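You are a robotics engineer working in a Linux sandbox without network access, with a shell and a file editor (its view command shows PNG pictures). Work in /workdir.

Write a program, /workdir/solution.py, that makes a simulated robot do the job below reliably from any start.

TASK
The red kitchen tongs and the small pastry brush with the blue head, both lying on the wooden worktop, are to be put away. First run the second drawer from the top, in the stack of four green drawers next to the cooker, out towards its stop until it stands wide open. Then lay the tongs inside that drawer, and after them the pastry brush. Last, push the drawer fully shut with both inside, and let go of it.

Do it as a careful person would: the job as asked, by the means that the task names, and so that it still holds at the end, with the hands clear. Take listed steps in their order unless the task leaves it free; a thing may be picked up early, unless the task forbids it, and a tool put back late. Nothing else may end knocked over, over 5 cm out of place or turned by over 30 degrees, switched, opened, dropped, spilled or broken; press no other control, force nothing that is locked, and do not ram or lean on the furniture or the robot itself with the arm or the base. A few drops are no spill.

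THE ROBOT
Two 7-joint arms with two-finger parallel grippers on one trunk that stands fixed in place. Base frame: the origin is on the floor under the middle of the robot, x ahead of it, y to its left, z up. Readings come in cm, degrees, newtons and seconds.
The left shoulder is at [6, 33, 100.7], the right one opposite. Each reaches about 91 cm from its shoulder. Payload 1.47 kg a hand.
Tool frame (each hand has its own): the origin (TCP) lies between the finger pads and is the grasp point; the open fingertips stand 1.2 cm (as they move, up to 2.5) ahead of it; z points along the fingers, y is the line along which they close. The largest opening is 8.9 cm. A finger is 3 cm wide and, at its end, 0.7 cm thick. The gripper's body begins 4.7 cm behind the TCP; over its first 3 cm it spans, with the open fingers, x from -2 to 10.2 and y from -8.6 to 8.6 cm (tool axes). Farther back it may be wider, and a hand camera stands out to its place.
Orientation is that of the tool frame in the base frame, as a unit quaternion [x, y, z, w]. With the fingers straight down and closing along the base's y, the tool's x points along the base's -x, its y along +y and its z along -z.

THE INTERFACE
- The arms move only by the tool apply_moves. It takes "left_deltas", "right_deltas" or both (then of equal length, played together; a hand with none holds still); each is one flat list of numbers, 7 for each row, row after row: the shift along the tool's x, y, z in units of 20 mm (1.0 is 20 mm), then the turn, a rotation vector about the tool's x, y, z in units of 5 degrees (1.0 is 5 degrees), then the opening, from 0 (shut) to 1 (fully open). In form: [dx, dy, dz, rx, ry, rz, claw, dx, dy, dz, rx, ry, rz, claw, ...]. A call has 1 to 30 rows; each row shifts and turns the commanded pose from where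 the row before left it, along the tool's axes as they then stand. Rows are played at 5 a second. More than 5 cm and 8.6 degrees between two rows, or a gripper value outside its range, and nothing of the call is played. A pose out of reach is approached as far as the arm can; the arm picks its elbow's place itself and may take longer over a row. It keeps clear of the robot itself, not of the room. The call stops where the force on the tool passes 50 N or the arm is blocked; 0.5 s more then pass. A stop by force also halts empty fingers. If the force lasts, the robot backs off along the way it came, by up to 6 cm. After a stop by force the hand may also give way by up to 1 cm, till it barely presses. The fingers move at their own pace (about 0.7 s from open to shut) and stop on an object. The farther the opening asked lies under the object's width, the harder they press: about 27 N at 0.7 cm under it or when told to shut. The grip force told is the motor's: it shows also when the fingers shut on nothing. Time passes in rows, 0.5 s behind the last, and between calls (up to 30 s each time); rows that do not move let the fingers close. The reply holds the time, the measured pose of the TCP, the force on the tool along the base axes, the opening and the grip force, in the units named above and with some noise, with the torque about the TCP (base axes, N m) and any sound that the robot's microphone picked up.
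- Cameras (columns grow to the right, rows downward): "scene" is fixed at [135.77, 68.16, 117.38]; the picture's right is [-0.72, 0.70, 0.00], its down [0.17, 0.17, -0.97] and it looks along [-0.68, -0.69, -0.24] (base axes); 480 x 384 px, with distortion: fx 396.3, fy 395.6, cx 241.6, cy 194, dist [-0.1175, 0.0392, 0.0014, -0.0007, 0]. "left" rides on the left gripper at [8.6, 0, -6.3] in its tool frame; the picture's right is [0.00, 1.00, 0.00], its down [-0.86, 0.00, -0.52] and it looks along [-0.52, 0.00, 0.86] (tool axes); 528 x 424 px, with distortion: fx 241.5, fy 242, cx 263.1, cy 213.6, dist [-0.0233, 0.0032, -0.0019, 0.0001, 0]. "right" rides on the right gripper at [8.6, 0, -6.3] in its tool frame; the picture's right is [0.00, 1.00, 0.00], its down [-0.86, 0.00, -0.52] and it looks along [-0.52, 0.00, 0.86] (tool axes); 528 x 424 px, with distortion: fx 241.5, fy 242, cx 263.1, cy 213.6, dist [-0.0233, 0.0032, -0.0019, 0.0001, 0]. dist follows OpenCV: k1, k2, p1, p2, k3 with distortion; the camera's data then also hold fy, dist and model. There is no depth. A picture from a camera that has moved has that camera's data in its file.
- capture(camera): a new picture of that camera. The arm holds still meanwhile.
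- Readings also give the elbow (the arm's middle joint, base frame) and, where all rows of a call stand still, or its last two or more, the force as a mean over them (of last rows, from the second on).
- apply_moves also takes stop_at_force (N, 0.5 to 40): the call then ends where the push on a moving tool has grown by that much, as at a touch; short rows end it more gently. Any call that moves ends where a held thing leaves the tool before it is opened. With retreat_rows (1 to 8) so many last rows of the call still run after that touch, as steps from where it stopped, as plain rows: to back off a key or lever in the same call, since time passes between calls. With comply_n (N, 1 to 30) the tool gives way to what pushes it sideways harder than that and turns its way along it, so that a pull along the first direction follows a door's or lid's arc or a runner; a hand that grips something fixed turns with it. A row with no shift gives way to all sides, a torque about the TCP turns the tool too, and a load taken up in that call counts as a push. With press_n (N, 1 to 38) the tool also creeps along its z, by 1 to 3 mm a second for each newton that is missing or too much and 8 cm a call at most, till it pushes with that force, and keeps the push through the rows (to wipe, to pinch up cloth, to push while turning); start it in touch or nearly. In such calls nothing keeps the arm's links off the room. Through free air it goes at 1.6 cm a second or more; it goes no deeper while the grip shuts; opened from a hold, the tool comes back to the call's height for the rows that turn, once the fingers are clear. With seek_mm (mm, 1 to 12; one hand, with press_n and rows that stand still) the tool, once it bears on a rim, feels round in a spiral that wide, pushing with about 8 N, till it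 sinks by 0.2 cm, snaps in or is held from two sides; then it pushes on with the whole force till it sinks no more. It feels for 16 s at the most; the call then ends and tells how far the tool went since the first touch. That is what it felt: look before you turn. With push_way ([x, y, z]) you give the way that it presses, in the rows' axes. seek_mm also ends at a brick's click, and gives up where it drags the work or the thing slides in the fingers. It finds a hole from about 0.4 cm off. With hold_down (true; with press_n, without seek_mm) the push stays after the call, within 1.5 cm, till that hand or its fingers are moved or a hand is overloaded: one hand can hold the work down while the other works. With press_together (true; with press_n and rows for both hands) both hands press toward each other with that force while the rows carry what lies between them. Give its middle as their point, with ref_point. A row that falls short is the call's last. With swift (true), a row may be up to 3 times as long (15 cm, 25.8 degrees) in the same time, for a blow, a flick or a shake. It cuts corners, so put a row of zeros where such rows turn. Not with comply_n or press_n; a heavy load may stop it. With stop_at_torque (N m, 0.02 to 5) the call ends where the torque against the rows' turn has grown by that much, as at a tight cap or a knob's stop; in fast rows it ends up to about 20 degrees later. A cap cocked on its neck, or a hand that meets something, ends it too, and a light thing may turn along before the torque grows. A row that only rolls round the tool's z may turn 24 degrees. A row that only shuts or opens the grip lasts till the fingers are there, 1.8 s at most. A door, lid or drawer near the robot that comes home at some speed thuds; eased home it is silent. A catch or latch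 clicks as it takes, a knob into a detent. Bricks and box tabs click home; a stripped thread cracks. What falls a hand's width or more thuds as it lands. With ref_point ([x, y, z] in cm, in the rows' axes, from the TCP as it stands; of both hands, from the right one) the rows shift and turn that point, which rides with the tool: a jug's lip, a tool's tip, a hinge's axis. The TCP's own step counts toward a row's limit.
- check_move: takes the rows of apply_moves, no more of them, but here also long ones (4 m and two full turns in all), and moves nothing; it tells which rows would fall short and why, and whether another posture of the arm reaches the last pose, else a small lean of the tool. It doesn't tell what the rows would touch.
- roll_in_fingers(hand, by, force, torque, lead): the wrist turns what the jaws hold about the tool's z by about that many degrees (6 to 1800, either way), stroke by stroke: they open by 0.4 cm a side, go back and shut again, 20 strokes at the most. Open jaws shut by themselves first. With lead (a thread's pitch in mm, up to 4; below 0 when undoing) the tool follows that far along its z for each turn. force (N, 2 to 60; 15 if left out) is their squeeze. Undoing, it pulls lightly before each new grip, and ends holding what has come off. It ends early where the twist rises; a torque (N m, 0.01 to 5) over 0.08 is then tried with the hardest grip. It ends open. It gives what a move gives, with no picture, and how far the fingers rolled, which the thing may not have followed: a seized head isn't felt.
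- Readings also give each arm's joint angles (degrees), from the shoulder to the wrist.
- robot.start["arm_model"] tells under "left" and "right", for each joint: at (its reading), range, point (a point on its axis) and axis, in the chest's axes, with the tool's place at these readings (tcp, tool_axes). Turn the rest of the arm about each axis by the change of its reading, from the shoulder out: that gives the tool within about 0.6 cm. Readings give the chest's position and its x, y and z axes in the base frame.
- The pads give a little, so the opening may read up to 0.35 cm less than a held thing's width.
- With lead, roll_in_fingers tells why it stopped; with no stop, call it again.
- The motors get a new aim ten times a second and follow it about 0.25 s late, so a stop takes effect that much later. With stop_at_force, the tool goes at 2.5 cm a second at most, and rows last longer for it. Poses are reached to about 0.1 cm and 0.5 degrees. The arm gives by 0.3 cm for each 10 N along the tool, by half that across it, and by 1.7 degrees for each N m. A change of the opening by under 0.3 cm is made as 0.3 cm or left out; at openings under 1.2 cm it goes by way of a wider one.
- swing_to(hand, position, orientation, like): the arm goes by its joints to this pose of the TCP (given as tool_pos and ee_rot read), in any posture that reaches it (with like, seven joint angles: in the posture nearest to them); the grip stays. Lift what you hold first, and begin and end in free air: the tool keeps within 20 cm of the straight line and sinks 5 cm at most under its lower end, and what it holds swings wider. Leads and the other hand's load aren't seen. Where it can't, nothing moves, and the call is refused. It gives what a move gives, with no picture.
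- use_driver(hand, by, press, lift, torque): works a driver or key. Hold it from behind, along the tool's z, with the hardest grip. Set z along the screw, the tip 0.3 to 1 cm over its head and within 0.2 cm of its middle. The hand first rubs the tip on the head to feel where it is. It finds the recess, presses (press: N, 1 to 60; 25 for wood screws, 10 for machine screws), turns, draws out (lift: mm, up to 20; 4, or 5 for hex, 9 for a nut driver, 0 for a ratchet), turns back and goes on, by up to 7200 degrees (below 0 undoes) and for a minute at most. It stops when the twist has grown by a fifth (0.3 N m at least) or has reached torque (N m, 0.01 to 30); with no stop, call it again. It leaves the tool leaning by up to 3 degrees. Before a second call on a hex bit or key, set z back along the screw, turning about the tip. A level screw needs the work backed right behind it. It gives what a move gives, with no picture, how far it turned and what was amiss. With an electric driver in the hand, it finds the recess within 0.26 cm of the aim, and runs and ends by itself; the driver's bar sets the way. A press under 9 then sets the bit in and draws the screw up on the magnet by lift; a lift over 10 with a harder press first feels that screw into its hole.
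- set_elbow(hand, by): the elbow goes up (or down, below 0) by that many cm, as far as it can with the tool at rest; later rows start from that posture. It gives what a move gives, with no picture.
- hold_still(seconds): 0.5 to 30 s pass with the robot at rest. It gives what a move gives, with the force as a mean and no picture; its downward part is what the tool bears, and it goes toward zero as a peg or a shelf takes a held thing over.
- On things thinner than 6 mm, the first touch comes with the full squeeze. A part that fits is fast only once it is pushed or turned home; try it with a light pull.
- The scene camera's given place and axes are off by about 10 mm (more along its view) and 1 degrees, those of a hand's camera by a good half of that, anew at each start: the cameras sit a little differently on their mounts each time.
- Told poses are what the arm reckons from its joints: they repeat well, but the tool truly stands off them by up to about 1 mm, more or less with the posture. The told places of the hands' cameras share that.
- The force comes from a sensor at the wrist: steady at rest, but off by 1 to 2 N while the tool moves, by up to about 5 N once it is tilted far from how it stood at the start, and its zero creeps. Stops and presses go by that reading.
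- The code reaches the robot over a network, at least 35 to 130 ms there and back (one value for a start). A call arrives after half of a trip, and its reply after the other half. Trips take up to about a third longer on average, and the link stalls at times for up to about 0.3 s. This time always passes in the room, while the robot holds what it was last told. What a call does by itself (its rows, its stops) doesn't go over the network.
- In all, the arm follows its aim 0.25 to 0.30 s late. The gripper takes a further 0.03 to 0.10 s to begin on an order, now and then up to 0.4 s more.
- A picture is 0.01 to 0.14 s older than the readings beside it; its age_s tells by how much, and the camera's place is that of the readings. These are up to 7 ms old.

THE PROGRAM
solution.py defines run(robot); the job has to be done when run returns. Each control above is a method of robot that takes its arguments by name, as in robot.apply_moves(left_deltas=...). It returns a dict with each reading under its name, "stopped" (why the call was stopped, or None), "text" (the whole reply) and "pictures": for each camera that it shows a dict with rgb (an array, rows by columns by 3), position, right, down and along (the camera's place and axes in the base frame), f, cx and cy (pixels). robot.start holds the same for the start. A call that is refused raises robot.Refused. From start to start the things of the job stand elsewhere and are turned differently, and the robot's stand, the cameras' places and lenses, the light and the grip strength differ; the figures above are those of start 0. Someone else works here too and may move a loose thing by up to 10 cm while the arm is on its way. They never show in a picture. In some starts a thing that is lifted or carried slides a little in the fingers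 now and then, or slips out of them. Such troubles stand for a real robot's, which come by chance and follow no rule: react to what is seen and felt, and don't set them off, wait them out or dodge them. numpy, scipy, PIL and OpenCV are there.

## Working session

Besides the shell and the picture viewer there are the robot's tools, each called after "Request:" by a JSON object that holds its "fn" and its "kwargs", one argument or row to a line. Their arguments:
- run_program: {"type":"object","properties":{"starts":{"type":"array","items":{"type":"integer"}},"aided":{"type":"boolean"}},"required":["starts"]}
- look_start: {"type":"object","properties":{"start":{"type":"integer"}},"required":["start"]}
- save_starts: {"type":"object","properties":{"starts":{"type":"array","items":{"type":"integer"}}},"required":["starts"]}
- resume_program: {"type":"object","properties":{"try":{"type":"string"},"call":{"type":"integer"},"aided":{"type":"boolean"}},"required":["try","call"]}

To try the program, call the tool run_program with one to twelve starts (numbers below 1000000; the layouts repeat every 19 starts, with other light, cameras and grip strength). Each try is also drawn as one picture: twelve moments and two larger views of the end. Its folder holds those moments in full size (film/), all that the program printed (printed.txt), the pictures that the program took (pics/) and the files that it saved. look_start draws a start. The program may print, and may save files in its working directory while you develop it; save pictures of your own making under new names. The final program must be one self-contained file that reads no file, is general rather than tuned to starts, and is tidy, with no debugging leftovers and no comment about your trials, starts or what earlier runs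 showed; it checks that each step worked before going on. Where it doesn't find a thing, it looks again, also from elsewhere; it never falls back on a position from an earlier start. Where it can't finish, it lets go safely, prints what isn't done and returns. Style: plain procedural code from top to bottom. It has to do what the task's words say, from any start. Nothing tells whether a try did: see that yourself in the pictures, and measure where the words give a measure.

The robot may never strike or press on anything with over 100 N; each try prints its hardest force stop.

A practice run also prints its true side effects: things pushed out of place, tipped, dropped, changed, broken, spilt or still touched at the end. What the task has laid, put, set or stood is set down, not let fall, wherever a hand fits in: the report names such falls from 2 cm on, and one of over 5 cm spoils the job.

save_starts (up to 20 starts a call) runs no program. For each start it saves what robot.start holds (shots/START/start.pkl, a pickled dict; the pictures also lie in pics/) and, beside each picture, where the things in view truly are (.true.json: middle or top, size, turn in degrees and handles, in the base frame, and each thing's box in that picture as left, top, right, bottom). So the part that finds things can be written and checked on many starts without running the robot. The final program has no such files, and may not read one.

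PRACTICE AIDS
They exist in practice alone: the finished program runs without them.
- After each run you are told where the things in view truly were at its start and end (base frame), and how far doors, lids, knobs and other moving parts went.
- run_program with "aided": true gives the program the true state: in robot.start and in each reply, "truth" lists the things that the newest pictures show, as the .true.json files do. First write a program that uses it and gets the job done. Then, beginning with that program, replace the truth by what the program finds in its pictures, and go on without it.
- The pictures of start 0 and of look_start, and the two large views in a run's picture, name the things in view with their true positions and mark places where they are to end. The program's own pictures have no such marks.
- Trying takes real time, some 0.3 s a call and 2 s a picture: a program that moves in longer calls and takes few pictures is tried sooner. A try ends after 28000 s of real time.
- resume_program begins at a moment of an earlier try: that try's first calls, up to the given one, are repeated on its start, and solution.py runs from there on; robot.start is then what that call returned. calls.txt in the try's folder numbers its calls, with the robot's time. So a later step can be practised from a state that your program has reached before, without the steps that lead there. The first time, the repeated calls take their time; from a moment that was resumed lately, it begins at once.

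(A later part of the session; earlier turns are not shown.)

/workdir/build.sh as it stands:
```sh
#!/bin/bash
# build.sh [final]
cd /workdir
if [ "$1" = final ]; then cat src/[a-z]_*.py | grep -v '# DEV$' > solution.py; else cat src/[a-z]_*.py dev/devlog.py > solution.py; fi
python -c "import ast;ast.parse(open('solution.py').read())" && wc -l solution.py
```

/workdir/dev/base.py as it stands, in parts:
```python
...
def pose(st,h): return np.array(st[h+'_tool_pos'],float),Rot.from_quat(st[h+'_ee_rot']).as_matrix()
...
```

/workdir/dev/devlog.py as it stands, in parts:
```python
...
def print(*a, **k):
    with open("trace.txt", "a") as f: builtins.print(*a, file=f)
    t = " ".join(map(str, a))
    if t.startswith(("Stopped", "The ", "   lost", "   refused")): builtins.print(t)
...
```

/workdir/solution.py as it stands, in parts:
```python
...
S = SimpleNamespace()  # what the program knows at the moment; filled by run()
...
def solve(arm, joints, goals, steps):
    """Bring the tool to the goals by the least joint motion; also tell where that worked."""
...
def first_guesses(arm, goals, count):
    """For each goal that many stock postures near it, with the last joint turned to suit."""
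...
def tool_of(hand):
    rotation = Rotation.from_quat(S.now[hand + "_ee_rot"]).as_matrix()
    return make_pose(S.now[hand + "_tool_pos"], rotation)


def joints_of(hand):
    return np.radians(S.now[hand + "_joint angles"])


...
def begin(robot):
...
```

View /workdir/v.jpg

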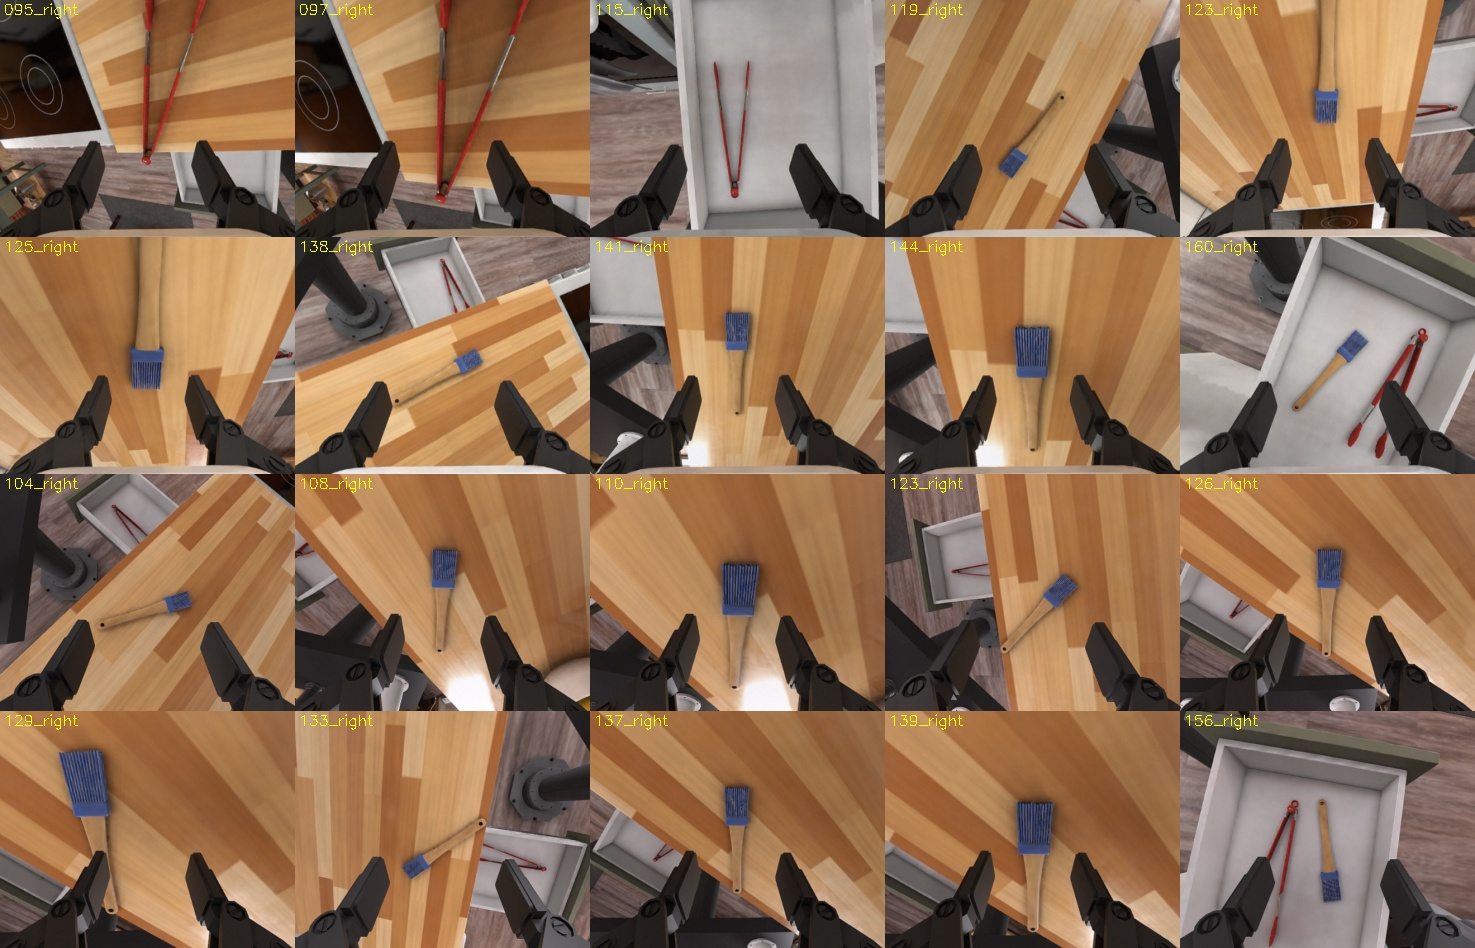

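Request:
{"fn": "run_program", "kwargs": {
  "starts": [390,391,392,393,394,395,396,397,398,5715,7611,9502]
}}

```text
start 390: the program ran to its end; ended at 269 s after 118 calls; force stops 0; side effects: none; picture: runs/016_start390/film.png
truly, at the start (base frame, cm): second left kitchen unit drawer middle [88.9, -28.8, 61.0], slid to 0.0 (shut 0.0, open 45.5); tongs middle [82.9, -22.7, 88.5], turned -55.0 degrees; pastry brush middle [69.2, -48.1, 87.6], turned 142.0 degrees; dishwasher program dial middle [48.9, -36.6, 75.1], turned to 0.0 degrees (shut 0.0, open 240.0); dishwasher power button middle [56.6, -30.2, 74.5], slid to -0.0 (shut 0.0, open 0.2)
truly, at the end (base frame, cm): second left kitchen unit drawer middle [88.9, -28.8, 61.0], slid to -0.0 (shut 0.0, open 45.5); dishwasher start button middle [31.9, -54.9, 74.5], slid to -0.0 (shut 0.0, open 0.2); lemon middle [49.9, -75.9, 94.7], turned 169.0 degrees; clementine middle [47.1, -75.2, 89.8], turned 135.0 degrees; dishwasher program dial middle [48.9, -36.6, 75.1], turned to 0.0 degrees (shut 0.0, open 240.0); clementine middle [52.8, -76.2, 89.7], turned 136.0 degrees; fruit bowl middle [49.5, -79.2, 90.9], turned 135.0 degrees
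truly, parts that move: second left kitchen unit drawer slides from 0 (shut) to 455 (open) mm: 0 at the start, 0 to 455 on the way, -0 at the end; dishwasher program dial turns from 0 (shut) to 240 (open) degrees: 0 at the start, 0 to 0 on the way, 0 at the end; dishwasher power button slides from 0 (shut) to 2 (open) mm: -0 at the start, -0 to -0 on the way, -0 at the end; dishwasher start button slides from 0 (shut) to 2 (open) mm: -0 at the start, -0 to -0 on the way, -0 at the end; cooker front right knob turns from 180 (shut) to 0 (open) degrees: 180 at the start, 180 to 180 on the way, 180 at the end; top left kitchen unit drawer slides from 0 (shut) to 455 (open) mm: 0 at the start, 0 to 0 on the way, 0 at the end; cooker back right knob turns from 180 (shut) to 0 (open) degrees: 180 at the start, 180 to 180 on the way, 180 at the end; oven temperature knob turns from 0 (shut) to 260 (open) degrees: -0 at the start, -0 to -0 on the way, -0 at the end
The tongs and the pastry brush are in the drawer, and the drawer is shut.

start 391: the program ran to its end; ended at 363 s after 172 calls; force stops 0; side effects: none; picture: runs/016_start391/film.png
truly, at the start (base frame, cm): second left kitchen unit drawer middle [81.8, 28.8, 61.0], slid to 0.0 (shut 0.0, open 45.5); tongs middle [76.0, 34.9, 88.5], turned 115.0 degrees; pastry brush middle [91.1, 12.2, 87.6], turned 127.0 degrees; hood visor middle [53.5, 67.0, 137.3], slid to 11.5 (shut 0.0, open 11.5); oven function knob middle [24.9, 51.4, 78.7], turned to -0.0 degrees (shut 0.0, open 90.0); cooker back left knob middle [18.6, 57.8, 78.7], turned to 180.0 degrees (shut 180.0, open 0.0); cooker front left knob middle [12.9, 63.4, 78.7], turned to 180.0 degrees (shut 180.0, open 0.0); oven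 temperature knob middle [31.3, 45.0, 78.7], turned to -0.0 degrees (shut 0.0, open 260.0); cooker back right knob middle [37.7, 38.7, 78.7], turned to 180.0 degrees (shut 180.0, open 0.0)
truly, at the end (base frame, cm): second left kitchen unit drawer middle [81.8, 28.8, 61.0], slid to -0.0 (shut 0.0, open 45.5); tongs middle [85.5, 28.4, 60.7], turned 41.0 degrees; pastry brush middle [82.3, 36.8, 59.8], turned -139.0 degrees; cooker back right knob middle [37.7, 38.7, 78.7], turned to 180.0 degrees (shut 180.0, open 0.0); cooker front right knob middle [43.3, 33.0, 78.7], turned to 180.0 degrees (shut 180.0, open 0.0); hood visor middle [53.5, 67.0, 137.3], slid to 11.5 (shut 0.0, open 11.5)
truly, parts that move: second left kitchen unit drawer slides from 0 (shut) to 455 (open) mm: 0 at the start, 0 to 455 on the way, -0 at the end; hood visor slides from 0 (shut) to 115 (open) mm: 115 at the start, 115 to 115 on the way, 115 at the end; oven function knob turns from 0 (shut) to 90 (open) degrees: -0 at the start, -0 to -0 on the way, -0 at the end; cooker back left knob turns from 180 (shut) to 0 (open) degrees: 180 at the start, 180 to 180 on the way, 180 at the end; cooker front left knob turns from 180 (shut) to 0 (open) degrees: 180 at the start, 180 to 180 on the way, 180 at the end; oven temperature knob turns from 0 (shut) to 260 (open) degrees: -0 at the start, -0 to -0 on the way, -0 at the end; cooker back right knob turns from 180 (shut) to 0 (open) degrees: 180 at the start, 180 to 180 on the way, 180 at the end; cooker front right knob turns from 180 (shut) to 0 (open) degrees: 180 at the start, 180 to 180 on the way, 180 at the end
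The pastry brush slipped out of the fingers; looking where it lies.
The pastry brush slipped out of the fingers; looking where it lies.
The pastry brush slipped out of the fingers; looking where it lies.
The tongs and the pastry brush are in the drawer, and the drawer is shut.

start 392: the program ran to its end; ended at 332 s after 139 calls; force stops 0; side effects: none; picture: runs/016_start392/film.png
truly, at the start (base frame, cm): second left kitchen unit drawer middle [85.4, -25.3, 61.0], slid to 0.0 (shut 0.0, open 45.5); tongs middle [71.8, -17.7, 88.2], turned -80.0 degrees; pastry brush middle [75.0, -52.2, 87.6], turned -53.0 degrees; dishwasher program dial middle [45.4, -33.1, 75.1], turned to 0.0 degrees (shut 0.0, open 240.0); dishwasher power button middle [53.1, -26.6, 74.5], slid to -0.0 (shut 0.0, open 0.2); dishwasher start button middle [28.3, -51.4, 74.5], slid to -0.0 (shut 0.0, open 0.2)
truly, at the end (base frame, cm): second left kitchen unit drawer middle [85.4, -25.3, 61.0], slid to -0.0 (shut 0.0, open 45.5); lemon middle [46.3, -72.4, 94.7], turned 169.0 degrees; clementine middle [43.6, -71.7, 89.8], turned 135.0 degrees; clementine middle [49.2, -72.7, 89.7], turned 136.0 degrees; fruit bowl middle [46.0, -75.7, 90.9], turned 135.0 degrees; pepper middle [46.2, -79.5, 91.2], turned 164.0 degrees; banana middle [53.0, -76.9, 94.2], turned 175.0 degrees; dishwasher program dial middle [45.4, -33.1, 75.1], turned to 0.0 degrees (shut 0.0, open 240.0)
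truly, parts that move: second left kitchen unit drawer slides from 0 (shut) to 455 (open) mm: 0 at the start, 0 to 455 on the way, -0 at the end; dishwasher program dial turns from 0 (shut) to 240 (open) degrees: 0 at the start, 0 to 0 on the way, 0 at the end; dishwasher power button slides from 0 (shut) to 2 (open) mm: -0 at the start, -0 to -0 on the way, -0 at the end; dishwasher start button slides from 0 (shut) to 2 (open) mm: -0 at the start, -0 to -0 on the way, -0 at the end; cooker front right knob turns from 180 (shut) to 0 (open) degrees: 180 at the start, 180 to 180 on the way, 180 at the end; top left kitchen unit drawer slides from 0 (shut) to 455 (open) mm: 0 at the start, 0 to 0 on the way, 0 at the end; cooker back right knob turns from 180 (shut) to 0 (open) degrees: 180 at the start, 180 to 180 on the way, 180 at the end; oven temperature knob turns from 0 (shut) to 260 (open) degrees: -0 at the start, -0 to -0 on the way, -0 at the end
The tongs and the pastry brush are in the drawer, and the drawer is shut.

start 393: the program ran to its end; ended at 278 s after 118 calls; force stops 0; side effects: none; picture: runs/016_start393/film.png
truly, at the start (base frame, cm): second left kitchen unit drawer middle [81.8, 28.8, 61.0], slid to 0.0 (shut 0.0, open 45.5); tongs middle [82.4, 41.3, 88.5], turned -46.0 degrees; pastry brush middle [61.2, 20.6, 87.6], turned -48.0 degrees; cooker front right knob middle [43.3, 33.0, 78.7], turned to 180.0 degrees (shut 180.0, open 0.0); cooker back right knob middle [37.7, 38.7, 78.7], turned to 180.0 degrees (shut 180.0, open 0.0); oven temperature knob middle [31.3, 45.0, 78.7], turned to -0.0 degrees (shut 0.0, open 260.0); oven function knob middle [24.9, 51.4, 78.7], turned to -0.0 degrees (shut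 0.0, open 90.0)
truly, at the end (base frame, cm): second left kitchen unit drawer middle [81.8, 28.8, 61.0], slid to -0.0 (shut 0.0, open 45.5); oven temperature knob middle [31.3, 45.0, 78.7], turned to -0.0 degrees (shut 0.0, open 260.0); oven function knob middle [24.9, 51.4, 78.7], turned to -0.0 degrees (shut 0.0, open 90.0); cooker back right knob middle [37.7, 38.7, 78.7], turned to 180.0 degrees (shut 180.0, open 0.0); cooker back left knob middle [18.6, 57.8, 78.7], turned to 180.0 degrees (shut 180.0, open 0.0); cooker front right knob middle [43.3, 33.0, 78.7], turned to 180.0 degrees (shut 180.0, open 0.0); cooker front left knob middle [12.9, 63.4, 78.7], turned to 180.0 degrees (shut 180.0, open 0.0); hood visor middle [53.5, 67.0, 137.3], slid to 11.5 (shut 0.0, open 11.5)
truly, parts that move: second left kitchen unit drawer slides from 0 (shut) to 455 (open) mm: 0 at the start, 0 to 455 on the way, -0 at the end; cooker front right knob turns from 180 (shut) to 0 (open) degrees: 180 at the start, 180 to 180 on the way, 180 at the end; cooker back right knob turns from 180 (shut) to 0 (open) degrees: 180 at the start, 180 to 180 on the way, 180 at the end; oven temperature knob turns from 0 (shut) to 260 (open) degrees: -0 at the start, -0 to -0 on the way, -0 at the end; oven function knob turns from 0 (shut) to 90 (open) degrees: -0 at the start, -0 to -0 on the way, -0 at the end; cooker back left knob turns from 180 (shut) to 0 (open) degrees: 180 at the start, 180 to 180 on the way, 180 at the end; cooker front left knob turns from 180 (shut) to 0 (open) degrees: 180 at the start, 180 to 180 on the way, 180 at the end; hood visor slides from 0 (shut) to 115 (open) mm: 115 at the start, 115 to 115 on the way, 115 at the end
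The tongs and the pastry brush are in the drawer, and the drawer is shut.

start 394: the program ran to its end; ended at 329 s after 141 calls; force stops 0; side effects: none; picture: runs/016_start394/film.png
truly, at the start (base frame, cm): second left kitchen unit drawer middle [78.3, -32.3, 61.0], slid to 0.0 (shut 0.0, open 45.5); tongs middle [89.5, -21.0, 88.5], turned 154.0 degrees; pastry brush middle [76.7, -34.3, 87.6], turned -21.0 degrees; dishwasher power button middle [46.0, -33.7, 74.5], slid to -0.0 (shut 0.0, open 0.2)
truly, at the end (base frame, cm): second left kitchen unit drawer middle [78.3, -32.3, 61.0], slid to 0.0 (shut 0.0, open 45.5); lemon middle [39.3, -79.4, 94.7], turned 169.0 degrees; dishwasher program dial middle [38.3, -40.1, 75.1], turned to 0.0 degrees (shut 0.0, open 240.0); clementine middle [36.5, -78.8, 89.8], turned 135.0 degrees; clementine middle [42.2, -79.7, 89.7], turned 136.0 degrees; fruit bowl middle [38.9, -82.7, 90.9], turned 135.0 degrees
truly, parts that move: second left kitchen unit drawer slides from 0 (shut) to 455 (open) mm: 0 at the start, 0 to 455 on the way, 0 at the end; dishwasher power button slides from 0 (shut) to 2 (open) mm: -0 at the start, -0 to -0 on the way, -0 at the end; dishwasher program dial turns from 0 (shut) to 240 (open) degrees: 0 at the start, 0 to 0 on the way, 0 at the end; dishwasher start button slides from 0 (shut) to 2 (open) mm: -0 at the start, -0 to -0 on the way, -0 at the end; cooker front right knob turns from 180 (shut) to 0 (open) degrees: 180 at the start, 180 to 180 on the way, 180 at the end; cooker back right knob turns from 180 (shut) to 0 (open) degrees: 180 at the start, 180 to 180 on the way, 180 at the end; top left kitchen unit drawer slides from 0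 (shut) to 455 (open) mm: 0 at the start, 0 to 0 on the way, 0 at the end; oven temperature knob turns from 0 (shut) to 260 (open) degrees: -0 at the start, -0 to -0 on the way, -0 at the end
The pastry brush slipped out of the fingers; looking where it lies.
The tongs and the pastry brush are in the drawer, and the drawer is shut.

start 395: the program ran to its end; ended at 316 s after 130 calls; force stops 0; side effects: none; picture: runs/016_start395/film.png
truly, at the start (base frame, cm): second left kitchen unit drawer middle [71.2, -46.5, 61.0], slid to 0.0 (shut 0.0, open 45.5); tongs middle [84.1, -47.3, 88.5], turned -20.0 degrees; pastry brush middle [76.2, -73.3, 87.6], turned -95.0 degrees; dishwasher program dial middle [31.2, -54.3, 75.1], turned to 0.0 degrees (shut 0.0, open 240.0); dishwasher power button middle [38.9, -47.8, 74.5], slid to -0.0 (shut 0.0, open 0.2)
truly, at the end (base frame, cm): second left kitchen unit drawer middle [71.2, -46.5, 61.0], slid to -0.0 (shut 0.0, open 45.5); dishwasher program dial middle [31.2, -54.3, 75.1], turned to 0.0 degrees (shut 0.0, open 240.0); dishwasher power button middle [38.9, -47.8, 74.5], slid to -0.0 (shut 0.0, open 0.2)
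truly, parts that move: second left kitchen unit drawer slides from 0 (shut) to 455 (open) mm: 0 at the start, 0 to 383.2 on the way, -0 at the end; dishwasher program dial turns from 0 (shut) to 240 (open) degrees: 0 at the start, 0 to 0 on the way, 0 at the end; dishwasher power button slides from 0 (shut) to 2 (open) mm: -0 at the start, -0 to -0 on the way, -0 at the end; dishwasher start button slides from 0 (shut) to 2 (open) mm: -0 at the start, -0 to -0 on the way, -0 at the end; cooker front right knob turns from 180 (shut) to 0 (open) degrees: 180 at the start, 180 to 180 on the way, 180 at the end; top left kitchen unit drawer slides from 0 (shut) to 455 (open) mm: 0 at the start, 0 to 0 on the way, 0 at the end; cooker back right knob turns from 180 (shut) to 0 (open) degrees: 180 at the start, 180 to 180 on the way, 180 at the end; oven temperature knob turns from 0 (shut) to 260 (open) degrees: -0 at the start, -0 to -0 on the way, -0 at the end
The tongs and the pastry brush are in the drawer, and the drawer is shut.

start 396: the program ran to its end; ended at 210 s after 97 calls; force stops 0; side effects: none; picture: runs/016_start396/film.png
truly, at the start (base frame, cm): second left kitchen unit drawer middle [85.4, -25.3, 61.0], slid to 0.0 (shut 0.0, open 45.5); tongs middle [80.2, -19.8, 88.5], turned -18.0 degrees; pastry brush middle [51.9, -50.8, 87.6], turned 146.0 degrees; dishwasher program dial middle [45.4, -33.1, 75.1], turned to 0.0 degrees (shut 0.0, open 240.0); dishwasher power button middle [53.1, -26.6, 74.5], slid to -0.0 (shut 0.0, open 0.2); dishwasher start button middle [28.3, -51.4, 74.5], slid to -0.0 (shut 0.0, open 0.2)
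truly, at the end (base frame, cm): second left kitchen unit drawer middle [53.2, 6.9, 61.0], slid to 45.5 (shut 0.0, open 45.5); tongs middle [60.0, 8.9, 60.7], turned -48.0 degrees; second left kitchen unit drawer inside top [57.6, 2.5, 59.2], turned -135.0 degrees; pastry brush middle [51.9, -50.8, 87.6], turned 146.0 degrees; lemon middle [46.3, -72.4, 94.7], turned 169.0 degrees; clementine middle [43.6, -71.7, 89.8], turned 135.0 degrees; clementine middle [49.2, -72.7, 89.7], turned 136.0 degrees; fruit bowl middle [46.0, -75.7, 90.9], turned 135.0 degrees; pepper middle [46.2, -79.5, 91.2], turned 164.0 degrees; banana middle [53.0, -76.9, 94.2], turned 175.0 degrees; dishwasher program dial middle [45.4, -33.1, 75.1], turned to 0.0 degrees (shut 0.0, open 240.0)
truly, parts that move: second left kitchen unit drawer slides from 0 (shut) to 455 (open) mm: 0 at the start, 0 to 455 on the way, 455 at the end; dishwasher program dial turns from 0 (shut) to 240 (open) degrees: 0 at the start, 0 to 0 on the way, 0 at the end; dishwasher power button slides from 0 (shut) to 2 (open) mm: -0 at the start, -0 to -0 on the way, -0 at the end; dishwasher start button slides from 0 (shut) to 2 (open) mm: -0 at the start, -0 to -0 on the way, -0 at the end; cooker front right knob turns from 180 (shut) to 0 (open) degrees: 180 at the start, 180 to 180 on the way, 180 at the end; cooker back right knob turns from 180 (shut) to 0 (open) degrees: 180 at the start, 180 to 180 on the way, 180 at the end; top left kitchen unit drawer slides from 0 (shut) to 455 (open) mm: 0 at the start, 0 to 0 on the way, 0 at the end; third left kitchen unit drawer slides from 0 (shut) to 455 (open) mm: 0 at the start, 0 to 0 on the way, 0 at the end
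Stopped: the right arm found no free way. Not done: lay the pastry brush in it, push the drawer shut

start 397: the program ran to its end; ended at 259 s after 110 calls; force stops 0; side effects: none; picture: runs/016_start397/film.png
truly, at the start (base frame, cm): second left kitchen unit drawer middle [88.9, -28.8, 61.0], slid to 0.0 (shut 0.0, open 45.5); tongs middle [84.2, -20.3, 88.5], turned 140.0 degrees; pastry brush middle [60.5, -34.6, 87.6], turned -179.0 degrees; dishwasher program dial middle [48.9, -36.6, 75.1], turned to 0.0 degrees (shut 0.0, open 240.0); dishwasher power button middle [56.6, -30.2, 74.5], slid to -0.0 (shut 0.0, open 0.2)
truly, at the end (base frame, cm): second left kitchen unit drawer middle [88.9, -28.8, 61.0], slid to -0.0 (shut 0.0, open 45.5); dishwasher start button middle [31.9, -54.9, 74.5], slid to -0.0 (shut 0.0, open 0.2); lemon middle [49.9, -75.9, 94.7], turned 169.0 degrees; clementine middle [47.1, -75.2, 89.8], turned 135.0 degrees; dishwasher program dial middle [48.9, -36.6, 75.1], turned to 0.0 degrees (shut 0.0, open 240.0); clementine middle [52.8, -76.2, 89.7], turned 136.0 degrees; fruit bowl middle [49.5, -79.2, 90.9], turned 135.0 degrees
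truly, parts that move: second left kitchen unit drawer slides from 0 (shut) to 455 (open) mm: 0 at the start, 0 to 455 on the way, -0 at the end; dishwasher program dial turns from 0 (shut) to 240 (open) degrees: 0 at the start, 0 to 0 on the way, 0 at the end; dishwasher power button slides from 0 (shut) to 2 (open) mm: -0 at the start, -0 to -0 on the way, -0 at the end; dishwasher start button slides from 0 (shut) to 2 (open) mm: -0 at the start, -0 to -0 on the way, -0 at the end; cooker front right knob turns from 180 (shut) to 0 (open) degrees: 180 at the start, 180 to 180 on the way, 180 at the end; cooker back right knob turns from 180 (shut) to 0 (open) degrees: 180 at the start, 180 to 180 on the way, 180 at the end; top left kitchen unit drawer slides from 0 (shut) to 455 (open) mm: 0 at the start, 0 to 0 on the way, 0 at the end; third left kitchen unit drawer slides from 0 (shut) to 455 (open) mm: 0 at the start, 0 to 0 on the way, 0 at the end
The tongs and the pastry brush are in the drawer, and the drawer is shut.

start 398: the program ran to its end; ended at 249 s after 106 calls; force stops 0; side effects: none; picture: runs/016_start398/film.png
truly, at the start (base frame, cm): second left kitchen unit drawer middle [88.9, -28.8, 61.0], slid to 0.0 (shut 0.0, open 45.5); tongs middle [83.8, -27.5, 88.5], turned -13.0 degrees; pastry brush middle [66.9, -43.3, 87.6], turned -47.0 degrees
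truly, at the end (base frame, cm): second left kitchen unit drawer middle [88.9, -28.8, 61.0], slid to -0.0 (shut 0.0, open 45.5); dishwasher start button middle [31.9, -54.9, 74.5], slid to -0.0 (shut 0.0, open 0.2); lemon middle [49.9, -75.9, 94.7], turned 169.0 degrees; clementine middle [47.1, -75.2, 89.8], turned 135.0 degrees; clementine middle [52.8, -76.2, 89.7], turned 136.0 degrees; dishwasher program dial middle [48.9, -36.6, 75.1], turned to 0.0 degrees (shut 0.0, open 240.0); fruit bowl middle [49.5, -79.2, 90.9], turned 135.0 degrees
truly, parts that move: second left kitchen unit drawer slides from 0 (shut) to 455 (open) mm: 0 at the start, 0 to 455 on the way, -0 at the end; dishwasher start button slides from 0 (shut) to 2 (open) mm: -0 at the start, -0 to -0 on the way, -0 at the end; dishwasher program dial turns from 0 (shut) to 240 (open) degrees: 0 at the start, 0 to 0 on the way, 0 at the end; dishwasher power button slides from 0 (shut) to 2 (open) mm: -0 at the start, -0 to -0 on the way, -0 at the end; cooker front right knob turns from 180 (shut) to 0 (open) degrees: 180 at the start, 180 to 180 on the way, 180 at the end; cooker back right knob turns from 180 (shut) to 0 (open) degrees: 180 at the start, 180 to 180 on the way, 180 at the end; top left kitchen unit drawer slides from 0 (shut) to 455 (open) mm: 0 at the start, 0 to 0 on the way, 0 at the end; third left kitchen unit drawer slides from 0 (shut) to 455 (open) mm: 0 at the start, 0 to 0 on the way, 0 at the end
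The tongs and the pastry brush are in the drawer, and the drawer is shut.

start 5715: the program ran to its end; ended at 320 s after 133 calls; force stops 0; side effects: none; picture: runs/016_start5715/film.png
truly, at the start (base frame, cm): second left kitchen unit drawer middle [71.2, -46.5, 61.0], slid to 0.0 (shut 0.0, open 45.5); tongs middle [84.1, -47.3, 88.5], turned -20.0 degrees; pastry brush middle [76.2, -73.3, 87.6], turned -95.0 degrees; dishwasher program dial middle [31.2, -54.3, 75.1], turned to 0.0 degrees (shut 0.0, open 240.0); cooker front right knob middle [75.4, -8.0, 78.7], turned to 180.0 degrees (shut 180.0, open 0.0)
truly, at the end (base frame, cm): second left kitchen unit drawer middle [71.2, -46.5, 61.0], slid to 0.0 (shut 0.0, open 45.5); dishwasher program dial middle [31.2, -54.3, 75.1], turned to 0.0 degrees (shut 0.0, open 240.0); dishwasher power button middle [38.9, -47.8, 74.5], slid to -0.0 (shut 0.0, open 0.2)
truly, parts that move: second left kitchen unit drawer slides from 0 (shut) to 455 (open) mm: 0 at the start, 0 to 383.1 on the way, 0 at the end; dishwasher program dial turns from 0 (shut) to 240 (open) degrees: 0 at the start, 0 to 0 on the way, 0 at the end; cooker front right knob turns from 180 (shut) to 0 (open) degrees: 180 at the start, 180 to 180 on the way, 180 at the end; dishwasher power button slides from 0 (shut) to 2 (open) mm: -0 at the start, -0 to -0 on the way, -0 at the end; cooker back right knob turns from 180 (shut) to 0 (open) degrees: 180 at the start, 180 to 180 on the way, 180 at the end; top left kitchen unit drawer slides from 0 (shut) to 455 (open) mm: 0 at the start, 0 to 0 on the way, 0 at the end; oven temperature knob turns from 0 (shut) to 260 (open) degrees: -0 at the start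, -0 to -0 on the way, -0 at the end; oven function knob turns from 0 (shut) to 90 (open) degrees: -0 at the start, -0 to -0 on the way, -0 at the end
The tongs and the pastry brush are in the drawer, and the drawer is shut.

start 7611: the program ran to its end; ended at 278 s after 125 calls; force stops 0; side effects: none; picture: runs/016_start7611/film.png
truly, at the start (base frame, cm): second left kitchen unit drawer middle [81.8, 28.8, 61.0], slid to 0.0 (shut 0.0, open 45.5); tongs middle [76.0, 34.9, 88.5], turned 115.0 degrees; pastry brush middle [91.1, 12.2, 87.6], turned 127.0 degrees; cooker front right knob middle [43.3, 33.0, 78.7], turned to 180.0 degrees (shut 180.0, open 0.0); cooker back right knob middle [37.7, 38.7, 78.7], turned to 180.0 degrees (shut 180.0, open 0.0)
truly, at the end (base frame, cm): second left kitchen unit drawer middle [81.8, 28.8, 61.0], slid to -0.0 (shut 0.0, open 45.5); tongs middle [86.3, 27.5, 60.7], turned 59.0 degrees; pastry brush middle [82.4, 37.2, 59.8], turned -136.0 degrees; oven temperature knob middle [31.3, 45.0, 78.7], turned to -0.0 degrees (shut 0.0, open 260.0); oven function knob middle [24.9, 51.4, 78.7], turned to -0.0 degrees (shut 0.0, open 90.0); cooker back right knob middle [37.7, 38.7, 78.7], turned to 180.0 degrees (shut 180.0, open 0.0); cooker back left knob middle [18.6, 57.8, 78.7], turned to 180.0 degrees (shut 180.0, open 0.0); cooker front right knob middle [43.3, 33.0, 78.7], turned to 180.0 degrees (shut 180.0, open 0.0); hood fan switch middle [52.2, 48.7, 137.1], slid to 0.0 (shut 0.0, open 3.6); cooker front left knob middle [12.9, 63.4, 78.7], turned to 180.0 degrees (shut 180.0, open 0.0); hood visor middle [53.5, 67.0, 137.3], slid to 11.5 (shut 0.0, open 11.5)
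truly, parts that move: second left kitchen unit drawer slides from 0 (shut) to 455 (open) mm: 0 at the start, 0 to 455 on the way, -0 at the end; cooker front right knob turns from 180 (shut) to 0 (open) degrees: 180 at the start, 180 to 180 on the way, 180 at the end; cooker back right knob turns from 180 (shut) to 0 (open) degrees: 180 at the start, 180 to 180 on the way, 180 at the end; oven temperature knob turns from 0 (shut) to 260 (open) degrees: -0 at the start, -0 to -0 on the way, -0 at the end; oven function knob turns from 0 (shut) to 90 (open) degrees: -0 at the start, -0 to -0 on the way, -0 at the end; cooker back left knob turns from 180 (shut) to 0 (open) degrees: 180 at the start, 180 to 180 on the way, 180 at the end; cooker front left knob turns from 180 (shut) to 0 (open) degrees: 180 at the start, 180 to 180 on the way, 180 at the end; hood visor slides from 0 (shut) to 115 (open) mm: 115 at the start, 115 to 115 on the way, 115 at the end
The pastry brush slipped out of the fingers; looking where it lies.
The tongs and the pastry brush are in the drawer, and the drawer is shut.

start 9502: the program ran to its end; ended at 288 s after 126 calls; force stops 0; side effects: none; picture: runs/016_start9502/film.png
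truly, at the start (base frame, cm): second left kitchen unit drawer middle [81.8, 28.8, 61.0], slid to 0.0 (shut 0.0, open 45.5); tongs middle [81.0, 39.6, 88.5], turned 119.0 degrees; pastry brush middle [86.4, 3.1, 87.6], turned -165.0 degrees; cooker front right knob middle [43.3, 33.0, 78.7], turned to 180.0 degrees (shut 180.0, open 0.0); cooker back right knob middle [37.7, 38.7, 78.7], turned to 180.0 degrees (shut 180.0, open 0.0); oven temperature knob middle [31.3, 45.0, 78.7], turned to -0.0 degrees (shut 0.0, open 260.0); hood fan switch middle [52.2, 48.7, 137.1], slid to 0.0 (shut 0.0, open 3.6); oven function knob middle [24.9, 51.4, 78.7], turned to -0.0 degrees (shut 0.0, open 90.0)
truly, at the end (base frame, cm): second left kitchen unit drawer middle [81.8, 28.8, 61.0], slid to -0.0 (shut 0.0, open 45.5); tongs middle [86.2, 26.2, 60.7], turned 47.0 degrees; pastry brush middle [79.8, 35.7, 59.8], turned -123.0 degrees; oven temperature knob middle [31.3, 45.0, 78.7], turned to -0.0 degrees (shut 0.0, open 260.0); oven function knob middle [24.9, 51.4, 78.7], turned to -0.0 degrees (shut 0.0, open 90.0); cooker back right knob middle [37.7, 38.7, 78.7], turned to 180.0 degrees (shut 180.0, open 0.0); cooker back left knob middle [18.6, 57.8, 78.7], turned to 180.0 degrees (shut 180.0, open 0.0); cooker front right knob middle [43.3, 33.0, 78.7], turned to 180.0 degrees (shut 180.0, open 0.0); hood fan switch middle [52.2, 48.7, 137.1], slid to 0.0 (shut 0.0, open 3.6); cooker front left knob middle [12.9, 63.4, 78.7], turned to 180.0 degrees (shut 180.0, open 0.0); hood visor middle [53.5, 67.0, 137.3], slid to 11.5 (shut 0.0, open 11.5)
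truly, parts that move: second left kitchen unit drawer slides from 0 (shut) to 455 (open) mm: 0 at the start, 0 to 455 on the way, -0 at the end; cooker front right knob turns from 180 (shut) to 0 (open) degrees: 180 at the start, 180 to 180 on the way, 180 at the end; cooker back right knob turns from 180 (shut) to 0 (open) degrees: 180 at the start, 180 to 180 on the way, 180 at the end; oven temperature knob turns from 0 (shut) to 260 (open) degrees: -0 at the start, -0 to -0 on the way, -0 at the end; hood fan switch slides from 0 (shut) to 36 (open) mm: 0 at the start, 0 to 0 on the way, 0 at the end; oven function knob turns from 0 (shut) to 90 (open) degrees: -0 at the start, -0 to -0 on the way, -0 at the end; hood visor slides from 0 (shut) to 115 (open) mm: 115 at the start, 115 to 115 on the way, 115 at the end; cooker back left knob turns from 180 (shut) to 0 (open) degrees: 180 at the start, 180 to 180 on the way, 180 at the end
The tongs and the pastry brush are in the drawer, and the drawer is shut.
```

```bash
cd /workdir && tail -22 runs/016_start396/calls.txt | tr '\n' ';'; ls runs/016_start396/pics/*.png | tail -4; ./build.sh
```

```text
76 172.0 s apply_moves;77 175.3 s apply_moves;78 176.7 s apply_moves;79 181.7 s apply_moves;80 184.4 s swing_to;81 186.2 s swing_to;82 188.6 s swing_to;83 189.6 s apply_moves;84 189.7 s capture;85 191.3 s swing_to;86 192.6 s swing_to;87 193.8 s swing_to;88 195.9 s swing_to;89 198.1 s swing_to;90 198.1 s capture;91 201.1 s swing_to;92 202.8 s swing_to;93 204.0 s swing_to;94 205.2 s swing_to;95 206.4 s swing_to;96 208.4 s swing_to;97 210.3 s swing_to;runs/016_start396/pics/083_right.png
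runs/016_start396/pics/086_right.png
runs/016_start396/pics/106_right.png
runs/016_start396/pics/113_right.png
1351 solution.py
```

View /workdir/runs/016_start396/film.png

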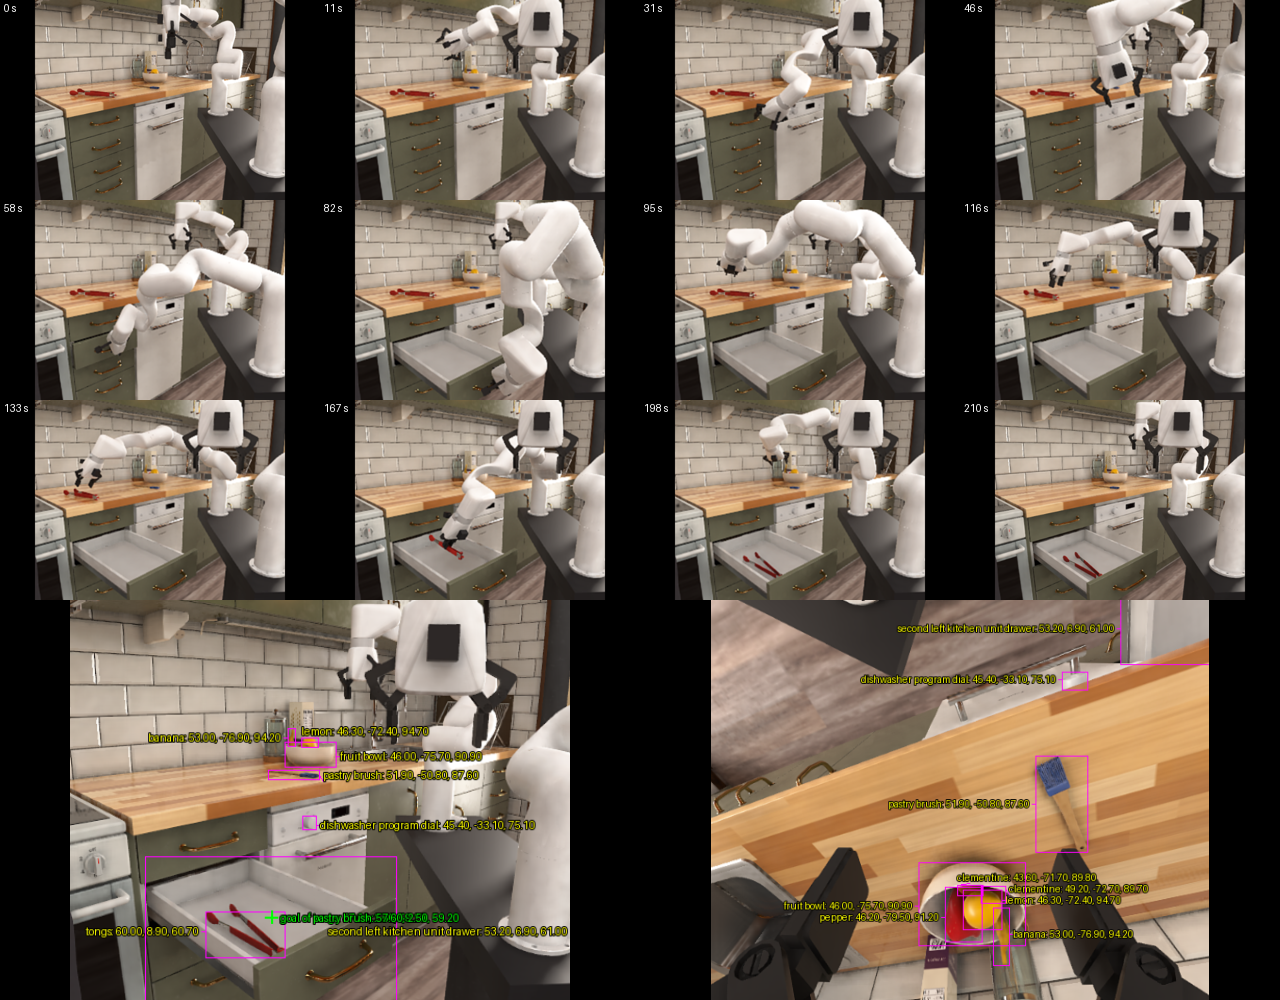

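Request:
{"fn": "run_program", "kwargs": {
  "starts": [396,391],
  "aided": true
}}

```text
start 396: the program ran to its end; ended at 346 s after 155 calls; force stops 0; side effects: none; picture: runs/017_start396/film.png
truly, at the start (base frame, cm): second left kitchen unit drawer middle [85.4, -25.3, 61.0], slid to 0.0 (shut 0.0, open 45.5); tongs middle [80.2, -19.8, 88.5], turned -18.0 degrees; pastry brush middle [51.9, -50.8, 87.6], turned 146.0 degrees; dishwasher program dial middle [45.4, -33.1, 75.1], turned to 0.0 degrees (shut 0.0, open 240.0); dishwasher power button middle [53.1, -26.6, 74.5], slid to -0.0 (shut 0.0, open 0.2); dishwasher start button middle [28.3, -51.4, 74.5], slid to -0.0 (shut 0.0, open 0.2)
truly, at the end (base frame, cm): second left kitchen unit drawer middle [85.4, -25.3, 61.0], slid to 0.0 (shut 0.0, open 45.5); lemon middle [46.3, -72.4, 94.7], turned 169.0 degrees; clementine middle [43.6, -71.7, 89.8], turned 135.0 degrees; clementine middle [49.2, -72.7, 89.7], turned 136.0 degrees; fruit bowl middle [46.0, -75.7, 90.9], turned 135.0 degrees; pepper middle [46.2, -79.5, 91.2], turned 164.0 degrees; banana middle [53.0, -76.9, 94.2], turned 175.0 degrees; dishwasher program dial middle [45.4, -33.1, 75.1], turned to 0.0 degrees (shut 0.0, open 240.0)
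truly, parts that move: second left kitchen unit drawer slides from 0 (shut) to 455 (open) mm: 0 at the start, 0 to 455 on the way, 0 at the end; dishwasher program dial turns from 0 (shut) to 240 (open) degrees: 0 at the start, 0 to 0 on the way, 0 at the end; dishwasher power button slides from 0 (shut) to 2 (open) mm: -0 at the start, -0 to -0 on the way, -0 at the end; dishwasher start button slides from 0 (shut) to 2 (open) mm: -0 at the start, -0 to -0 on the way, -0 at the end; cooker front right knob turns from 180 (shut) to 0 (open) degrees: 180 at the start, 180 to 180 on the way, 180 at the end; cooker back right knob turns from 180 (shut) to 0 (open) degrees: 180 at the start, 180 to 180 on the way, 180 at the end; top left kitchen unit drawer slides from 0 (shut) to 455 (open) mm: 0 at the start, 0 to 0 on the way, 0 at the end; third left kitchen unit drawer slides from 0 (shut) to 455 (open) mm: 0 at the start, 0 to 0 on the way, 0 at the end
The pastry brush slipped out of the fingers; looking where it lies.
The pastry brush slipped out of the fingers; looking where it lies.
The tongs and the pastry brush are in the drawer, and the drawer is shut.

start 391: the program ran to its end; ended at 356 s after 166 calls; force stops 0; side effects: none; picture: runs/017_start391/film.png
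truly, at the start (base frame, cm): second left kitchen unit drawer middle [81.8, 28.8, 61.0], slid to 0.0 (shut 0.0, open 45.5); tongs middle [76.0, 34.9, 88.5], turned 115.0 degrees; pastry brush middle [91.1, 12.2, 87.6], turned 127.0 degrees; hood visor middle [53.5, 67.0, 137.3], slid to 11.5 (shut 0.0, open 11.5); oven function knob middle [24.9, 51.4, 78.7], turned to -0.0 degrees (shut 0.0, open 90.0); cooker back left knob middle [18.6, 57.8, 78.7], turned to 180.0 degrees (shut 180.0, open 0.0); cooker front left knob middle [12.9, 63.4, 78.7], turned to 180.0 degrees (shut 180.0, open 0.0); oven temperature knob middle [31.3, 45.0, 78.7], turned to -0.0 degrees (shut 0.0, open 260.0); cooker back right knob middle [37.7, 38.7, 78.7], turned to 180.0 degrees (shut 180.0, open 0.0)
truly, at the end (base frame, cm): second left kitchen unit drawer middle [81.8, 28.8, 61.0], slid to 0.0 (shut 0.0, open 45.5); tongs middle [85.1, 28.0, 60.7], turned 61.0 degrees; pastry brush middle [80.3, 37.8, 59.8], turned -126.0 degrees; cooker back right knob middle [37.7, 38.7, 78.7], turned to 180.0 degrees (shut 180.0, open 0.0); cooker front right knob middle [43.3, 33.0, 78.7], turned to 180.0 degrees (shut 180.0, open 0.0); hood visor middle [53.5, 67.0, 137.3], slid to 11.5 (shut 0.0, open 11.5)
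truly, parts that move: second left kitchen unit drawer slides from 0 (shut) to 455 (open) mm: 0 at the start, 0 to 455 on the way, 0 at the end; hood visor slides from 0 (shut) to 115 (open) mm: 115 at the start, 115 to 115 on the way, 115 at the end; oven function knob turns from 0 (shut) to 90 (open) degrees: -0 at the start, -0 to -0 on the way, -0 at the end; cooker back left knob turns from 180 (shut) to 0 (open) degrees: 180 at the start, 180 to 180 on the way, 180 at the end; cooker front left knob turns from 180 (shut) to 0 (open) degrees: 180 at the start, 180 to 180 on the way, 180 at the end; oven temperature knob turns from 0 (shut) to 260 (open) degrees: -0 at the start, -0 to -0 on the way, -0 at the end; cooker back right knob turns from 180 (shut) to 0 (open) degrees: 180 at the start, 180 to 180 on the way, 180 at the end; cooker front right knob turns from 180 (shut) to 0 (open) degrees: 180 at the start, 180 to 180 on the way, 180 at the end
The tongs slipped out of the fingers; looking where it lies.
The pastry brush slipped out of the fingers; looking where it lies.
The pastry brush slipped out of the fingers; looking where it lies.
The tongs and the pastry brush are in the drawer, and the drawer is shut.
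```

```bash
cd /workdir && ./build.sh && cat >> solution.py <<'EOF'

def run(robot):
    begin(robot)
    builtins.print(robot.start["text"][:1500])
    builtins.print(robot.start["arm_model"]["right"]["range"])
    hand="right"; q=joints_of(hand); pose=tool_of(hand)
    arm=S.arms[hand]
    g=first_guesses(arm,pose[None],60)
    j,ok=solve(arm,g,np.tile(pose,(len(g),1,1)),15)
    j=j[ok]; j=j[np.argsort(j[:,2])]
    builtins.print(np.degrees(j[::4]).round())
EOF
cat runs/016_start396/printed.txt | tail -3
```

```text
1351 solution.py
Stopped: the right arm found no free way. Not done: lay the pastry brush in it, push the drawer shut
```

Request:
{"fn": "resume_program", "kwargs": {
  "try": "016_start396",
  "call": 95
}}

```text
start 396: the program ran to its end; ended at 206 s after 0 calls; force stops 0; side effects: none; picture: runs/018_start396/film.png
truly, at the start (base frame, cm): second left kitchen unit drawer middle [85.4, -25.3, 61.0], slid to 0.0 (shut 0.0, open 45.5); tongs middle [80.2, -19.8, 88.5], turned -18.0 degrees; pastry brush middle [51.9, -50.8, 87.6], turned 146.0 degrees; dishwasher program dial middle [45.4, -33.1, 75.1], turned to 0.0 degrees (shut 0.0, open 240.0); dishwasher power button middle [53.1, -26.6, 74.5], slid to -0.0 (shut 0.0, open 0.2); dishwasher start button middle [28.3, -51.4, 74.5], slid to -0.0 (shut 0.0, open 0.2)
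truly, at the end (base frame, cm): second left kitchen unit drawer middle [53.2, 6.9, 61.0], slid to 45.5 (shut 0.0, open 45.5); tongs middle [60.0, 8.9, 60.7], turned -48.0 degrees; second left kitchen unit drawer inside top [57.6, 2.5, 59.2], turned -135.0 degrees; pastry brush middle [51.9, -50.8, 87.6], turned 146.0 degrees; lemon middle [46.3, -72.4, 94.7], turned 169.0 degrees; dishwasher program dial middle [45.4, -33.1, 75.1], turned to 0.0 degrees (shut 0.0, open 240.0); fruit bowl middle [46.0, -75.7, 90.9], turned 135.0 degrees; banana middle [53.0, -76.9, 94.2], turned 175.0 degrees; dishwasher power button middle [53.1, -26.6, 74.5], slid to -0.0 (shut 0.0, open 0.2); coffee press lid middle [60.5, -84.5, 104.6], turned 135.0 degrees; coffee press plunger middle [60.5, -84.5, 93.6], slid to 12.5 (shut 0.0, open 12.5); coffee press middle [62.3, -86.3, 95.8], turned 135.0 degrees
truly, parts that move: second left kitchen unit drawer slides from 0 (shut) to 455 (open) mm: 0 at the start, 0 to 455 on the way, 455 at the end; dishwasher program dial turns from 0 (shut) to 240 (open) degrees: 0 at the start, 0 to 0 on the way, 0 at the end; dishwasher power button slides from 0 (shut) to 2 (open) mm: -0 at the start, -0 to -0 on the way, -0 at the end; dishwasher start button slides from 0 (shut) to 2 (open) mm: -0 at the start, -0 to -0 on the way, -0 at the end; cooker front right knob turns from 180 (shut) to 0 (open) degrees: 180 at the start, 180 to 180 on the way, 180 at the end; cooker back right knob turns from 180 (shut) to 0 (open) degrees: 180 at the start, 180 to 180 on the way, 180 at the end; top left kitchen unit drawer slides from 0 (shut) to 455 (open) mm: 0 at the start, 0 to 0 on the way, 0 at the end; third left kitchen unit drawer slides from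 0 (shut) to 455 (open) mm: 0 at the start, 0 to 0 on the way, 0 at the end
time_s: 206.4
left_tool_pos: [29.62, 45.7, 108.48]
left_ee_rot: [-0.627, 0.779, -0.002, -0.001]
left_contact_force: [0.1, 0.0, 0.1]
left_moment: [0.0, 0.02, 0.0]
left_grip_width: 8.88
left_grasp_force: 0.0
left_joint angles: [1.5, -44.1, -18.8, 131.9, -12.7, 90.7, -114.8]
left_elbow: [-10.81, 35.11, 125.19]
right_tool_pos: [47.52, -47.94, 100.55]
right_ee_rot: [0.957, -0.285, -0.048, -0.018]
right_contact_force: [-0.4, -0.1, -0.3]
right_moment: [0.02, -0.07, -0.01]
right_grip_width: 8.84
right_grasp_force: 0.0
right_joint angles: [-16.9, -2.2, -3.7, 112.1, 1.6, 75.7, 12.1]
right_elbow: [9.82, -34.49, 130.21]
chest position: [0.02, -0.0, 100.7]
chest axes: [[1.0, 0.0, 0.0], [0.0, 1.0, 0.0], [0.0, 0.0, 1.0]]
[[-175.0, 175.0], [-116.0, 118.0], [-175.0, 175.0], [-3.0, 181.0], [-175.0, 175.0], [-95.0, 178.0], [-175.0, 175.0]]
[[  86.    7. -110.  112.    8.   76.    7.]
 [  71.  -25.  -79.  111.  -22.   80.   32.]
 [  65.  -15.  -79.  112.  -13.   77.   24.]
 [  77.  -40.  -77.  110.  -35.   87.   42.]
 [  59.  -10.  -75.  112.   -8.   76.   20.]
 [  49.   -6.  -67.  112.   -4.   76.   16.]
 [  38.   -4.  -57.  112.   -2.   76.   15.]
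 [   7.   -2.  -27.  112.    1.   76.   13.]
 [ -26.   -2.    6.  112.    2.   76.   12.]
 [ -42.   -2.   20.  112.    3.   76.   11.]
 [ -86.   -5.   63.  112.    6.   76.    8.]
 [ -90.   -6.   67.  112.    7.   76.    8.]
 [-102.  -11.   76.  112.   12.   77.    3.]
 [-109.  -18.   79.  111.   19.   79.   -2.]
 [-112.  -24.   80.  111.   24.   81.   -7.]]
```

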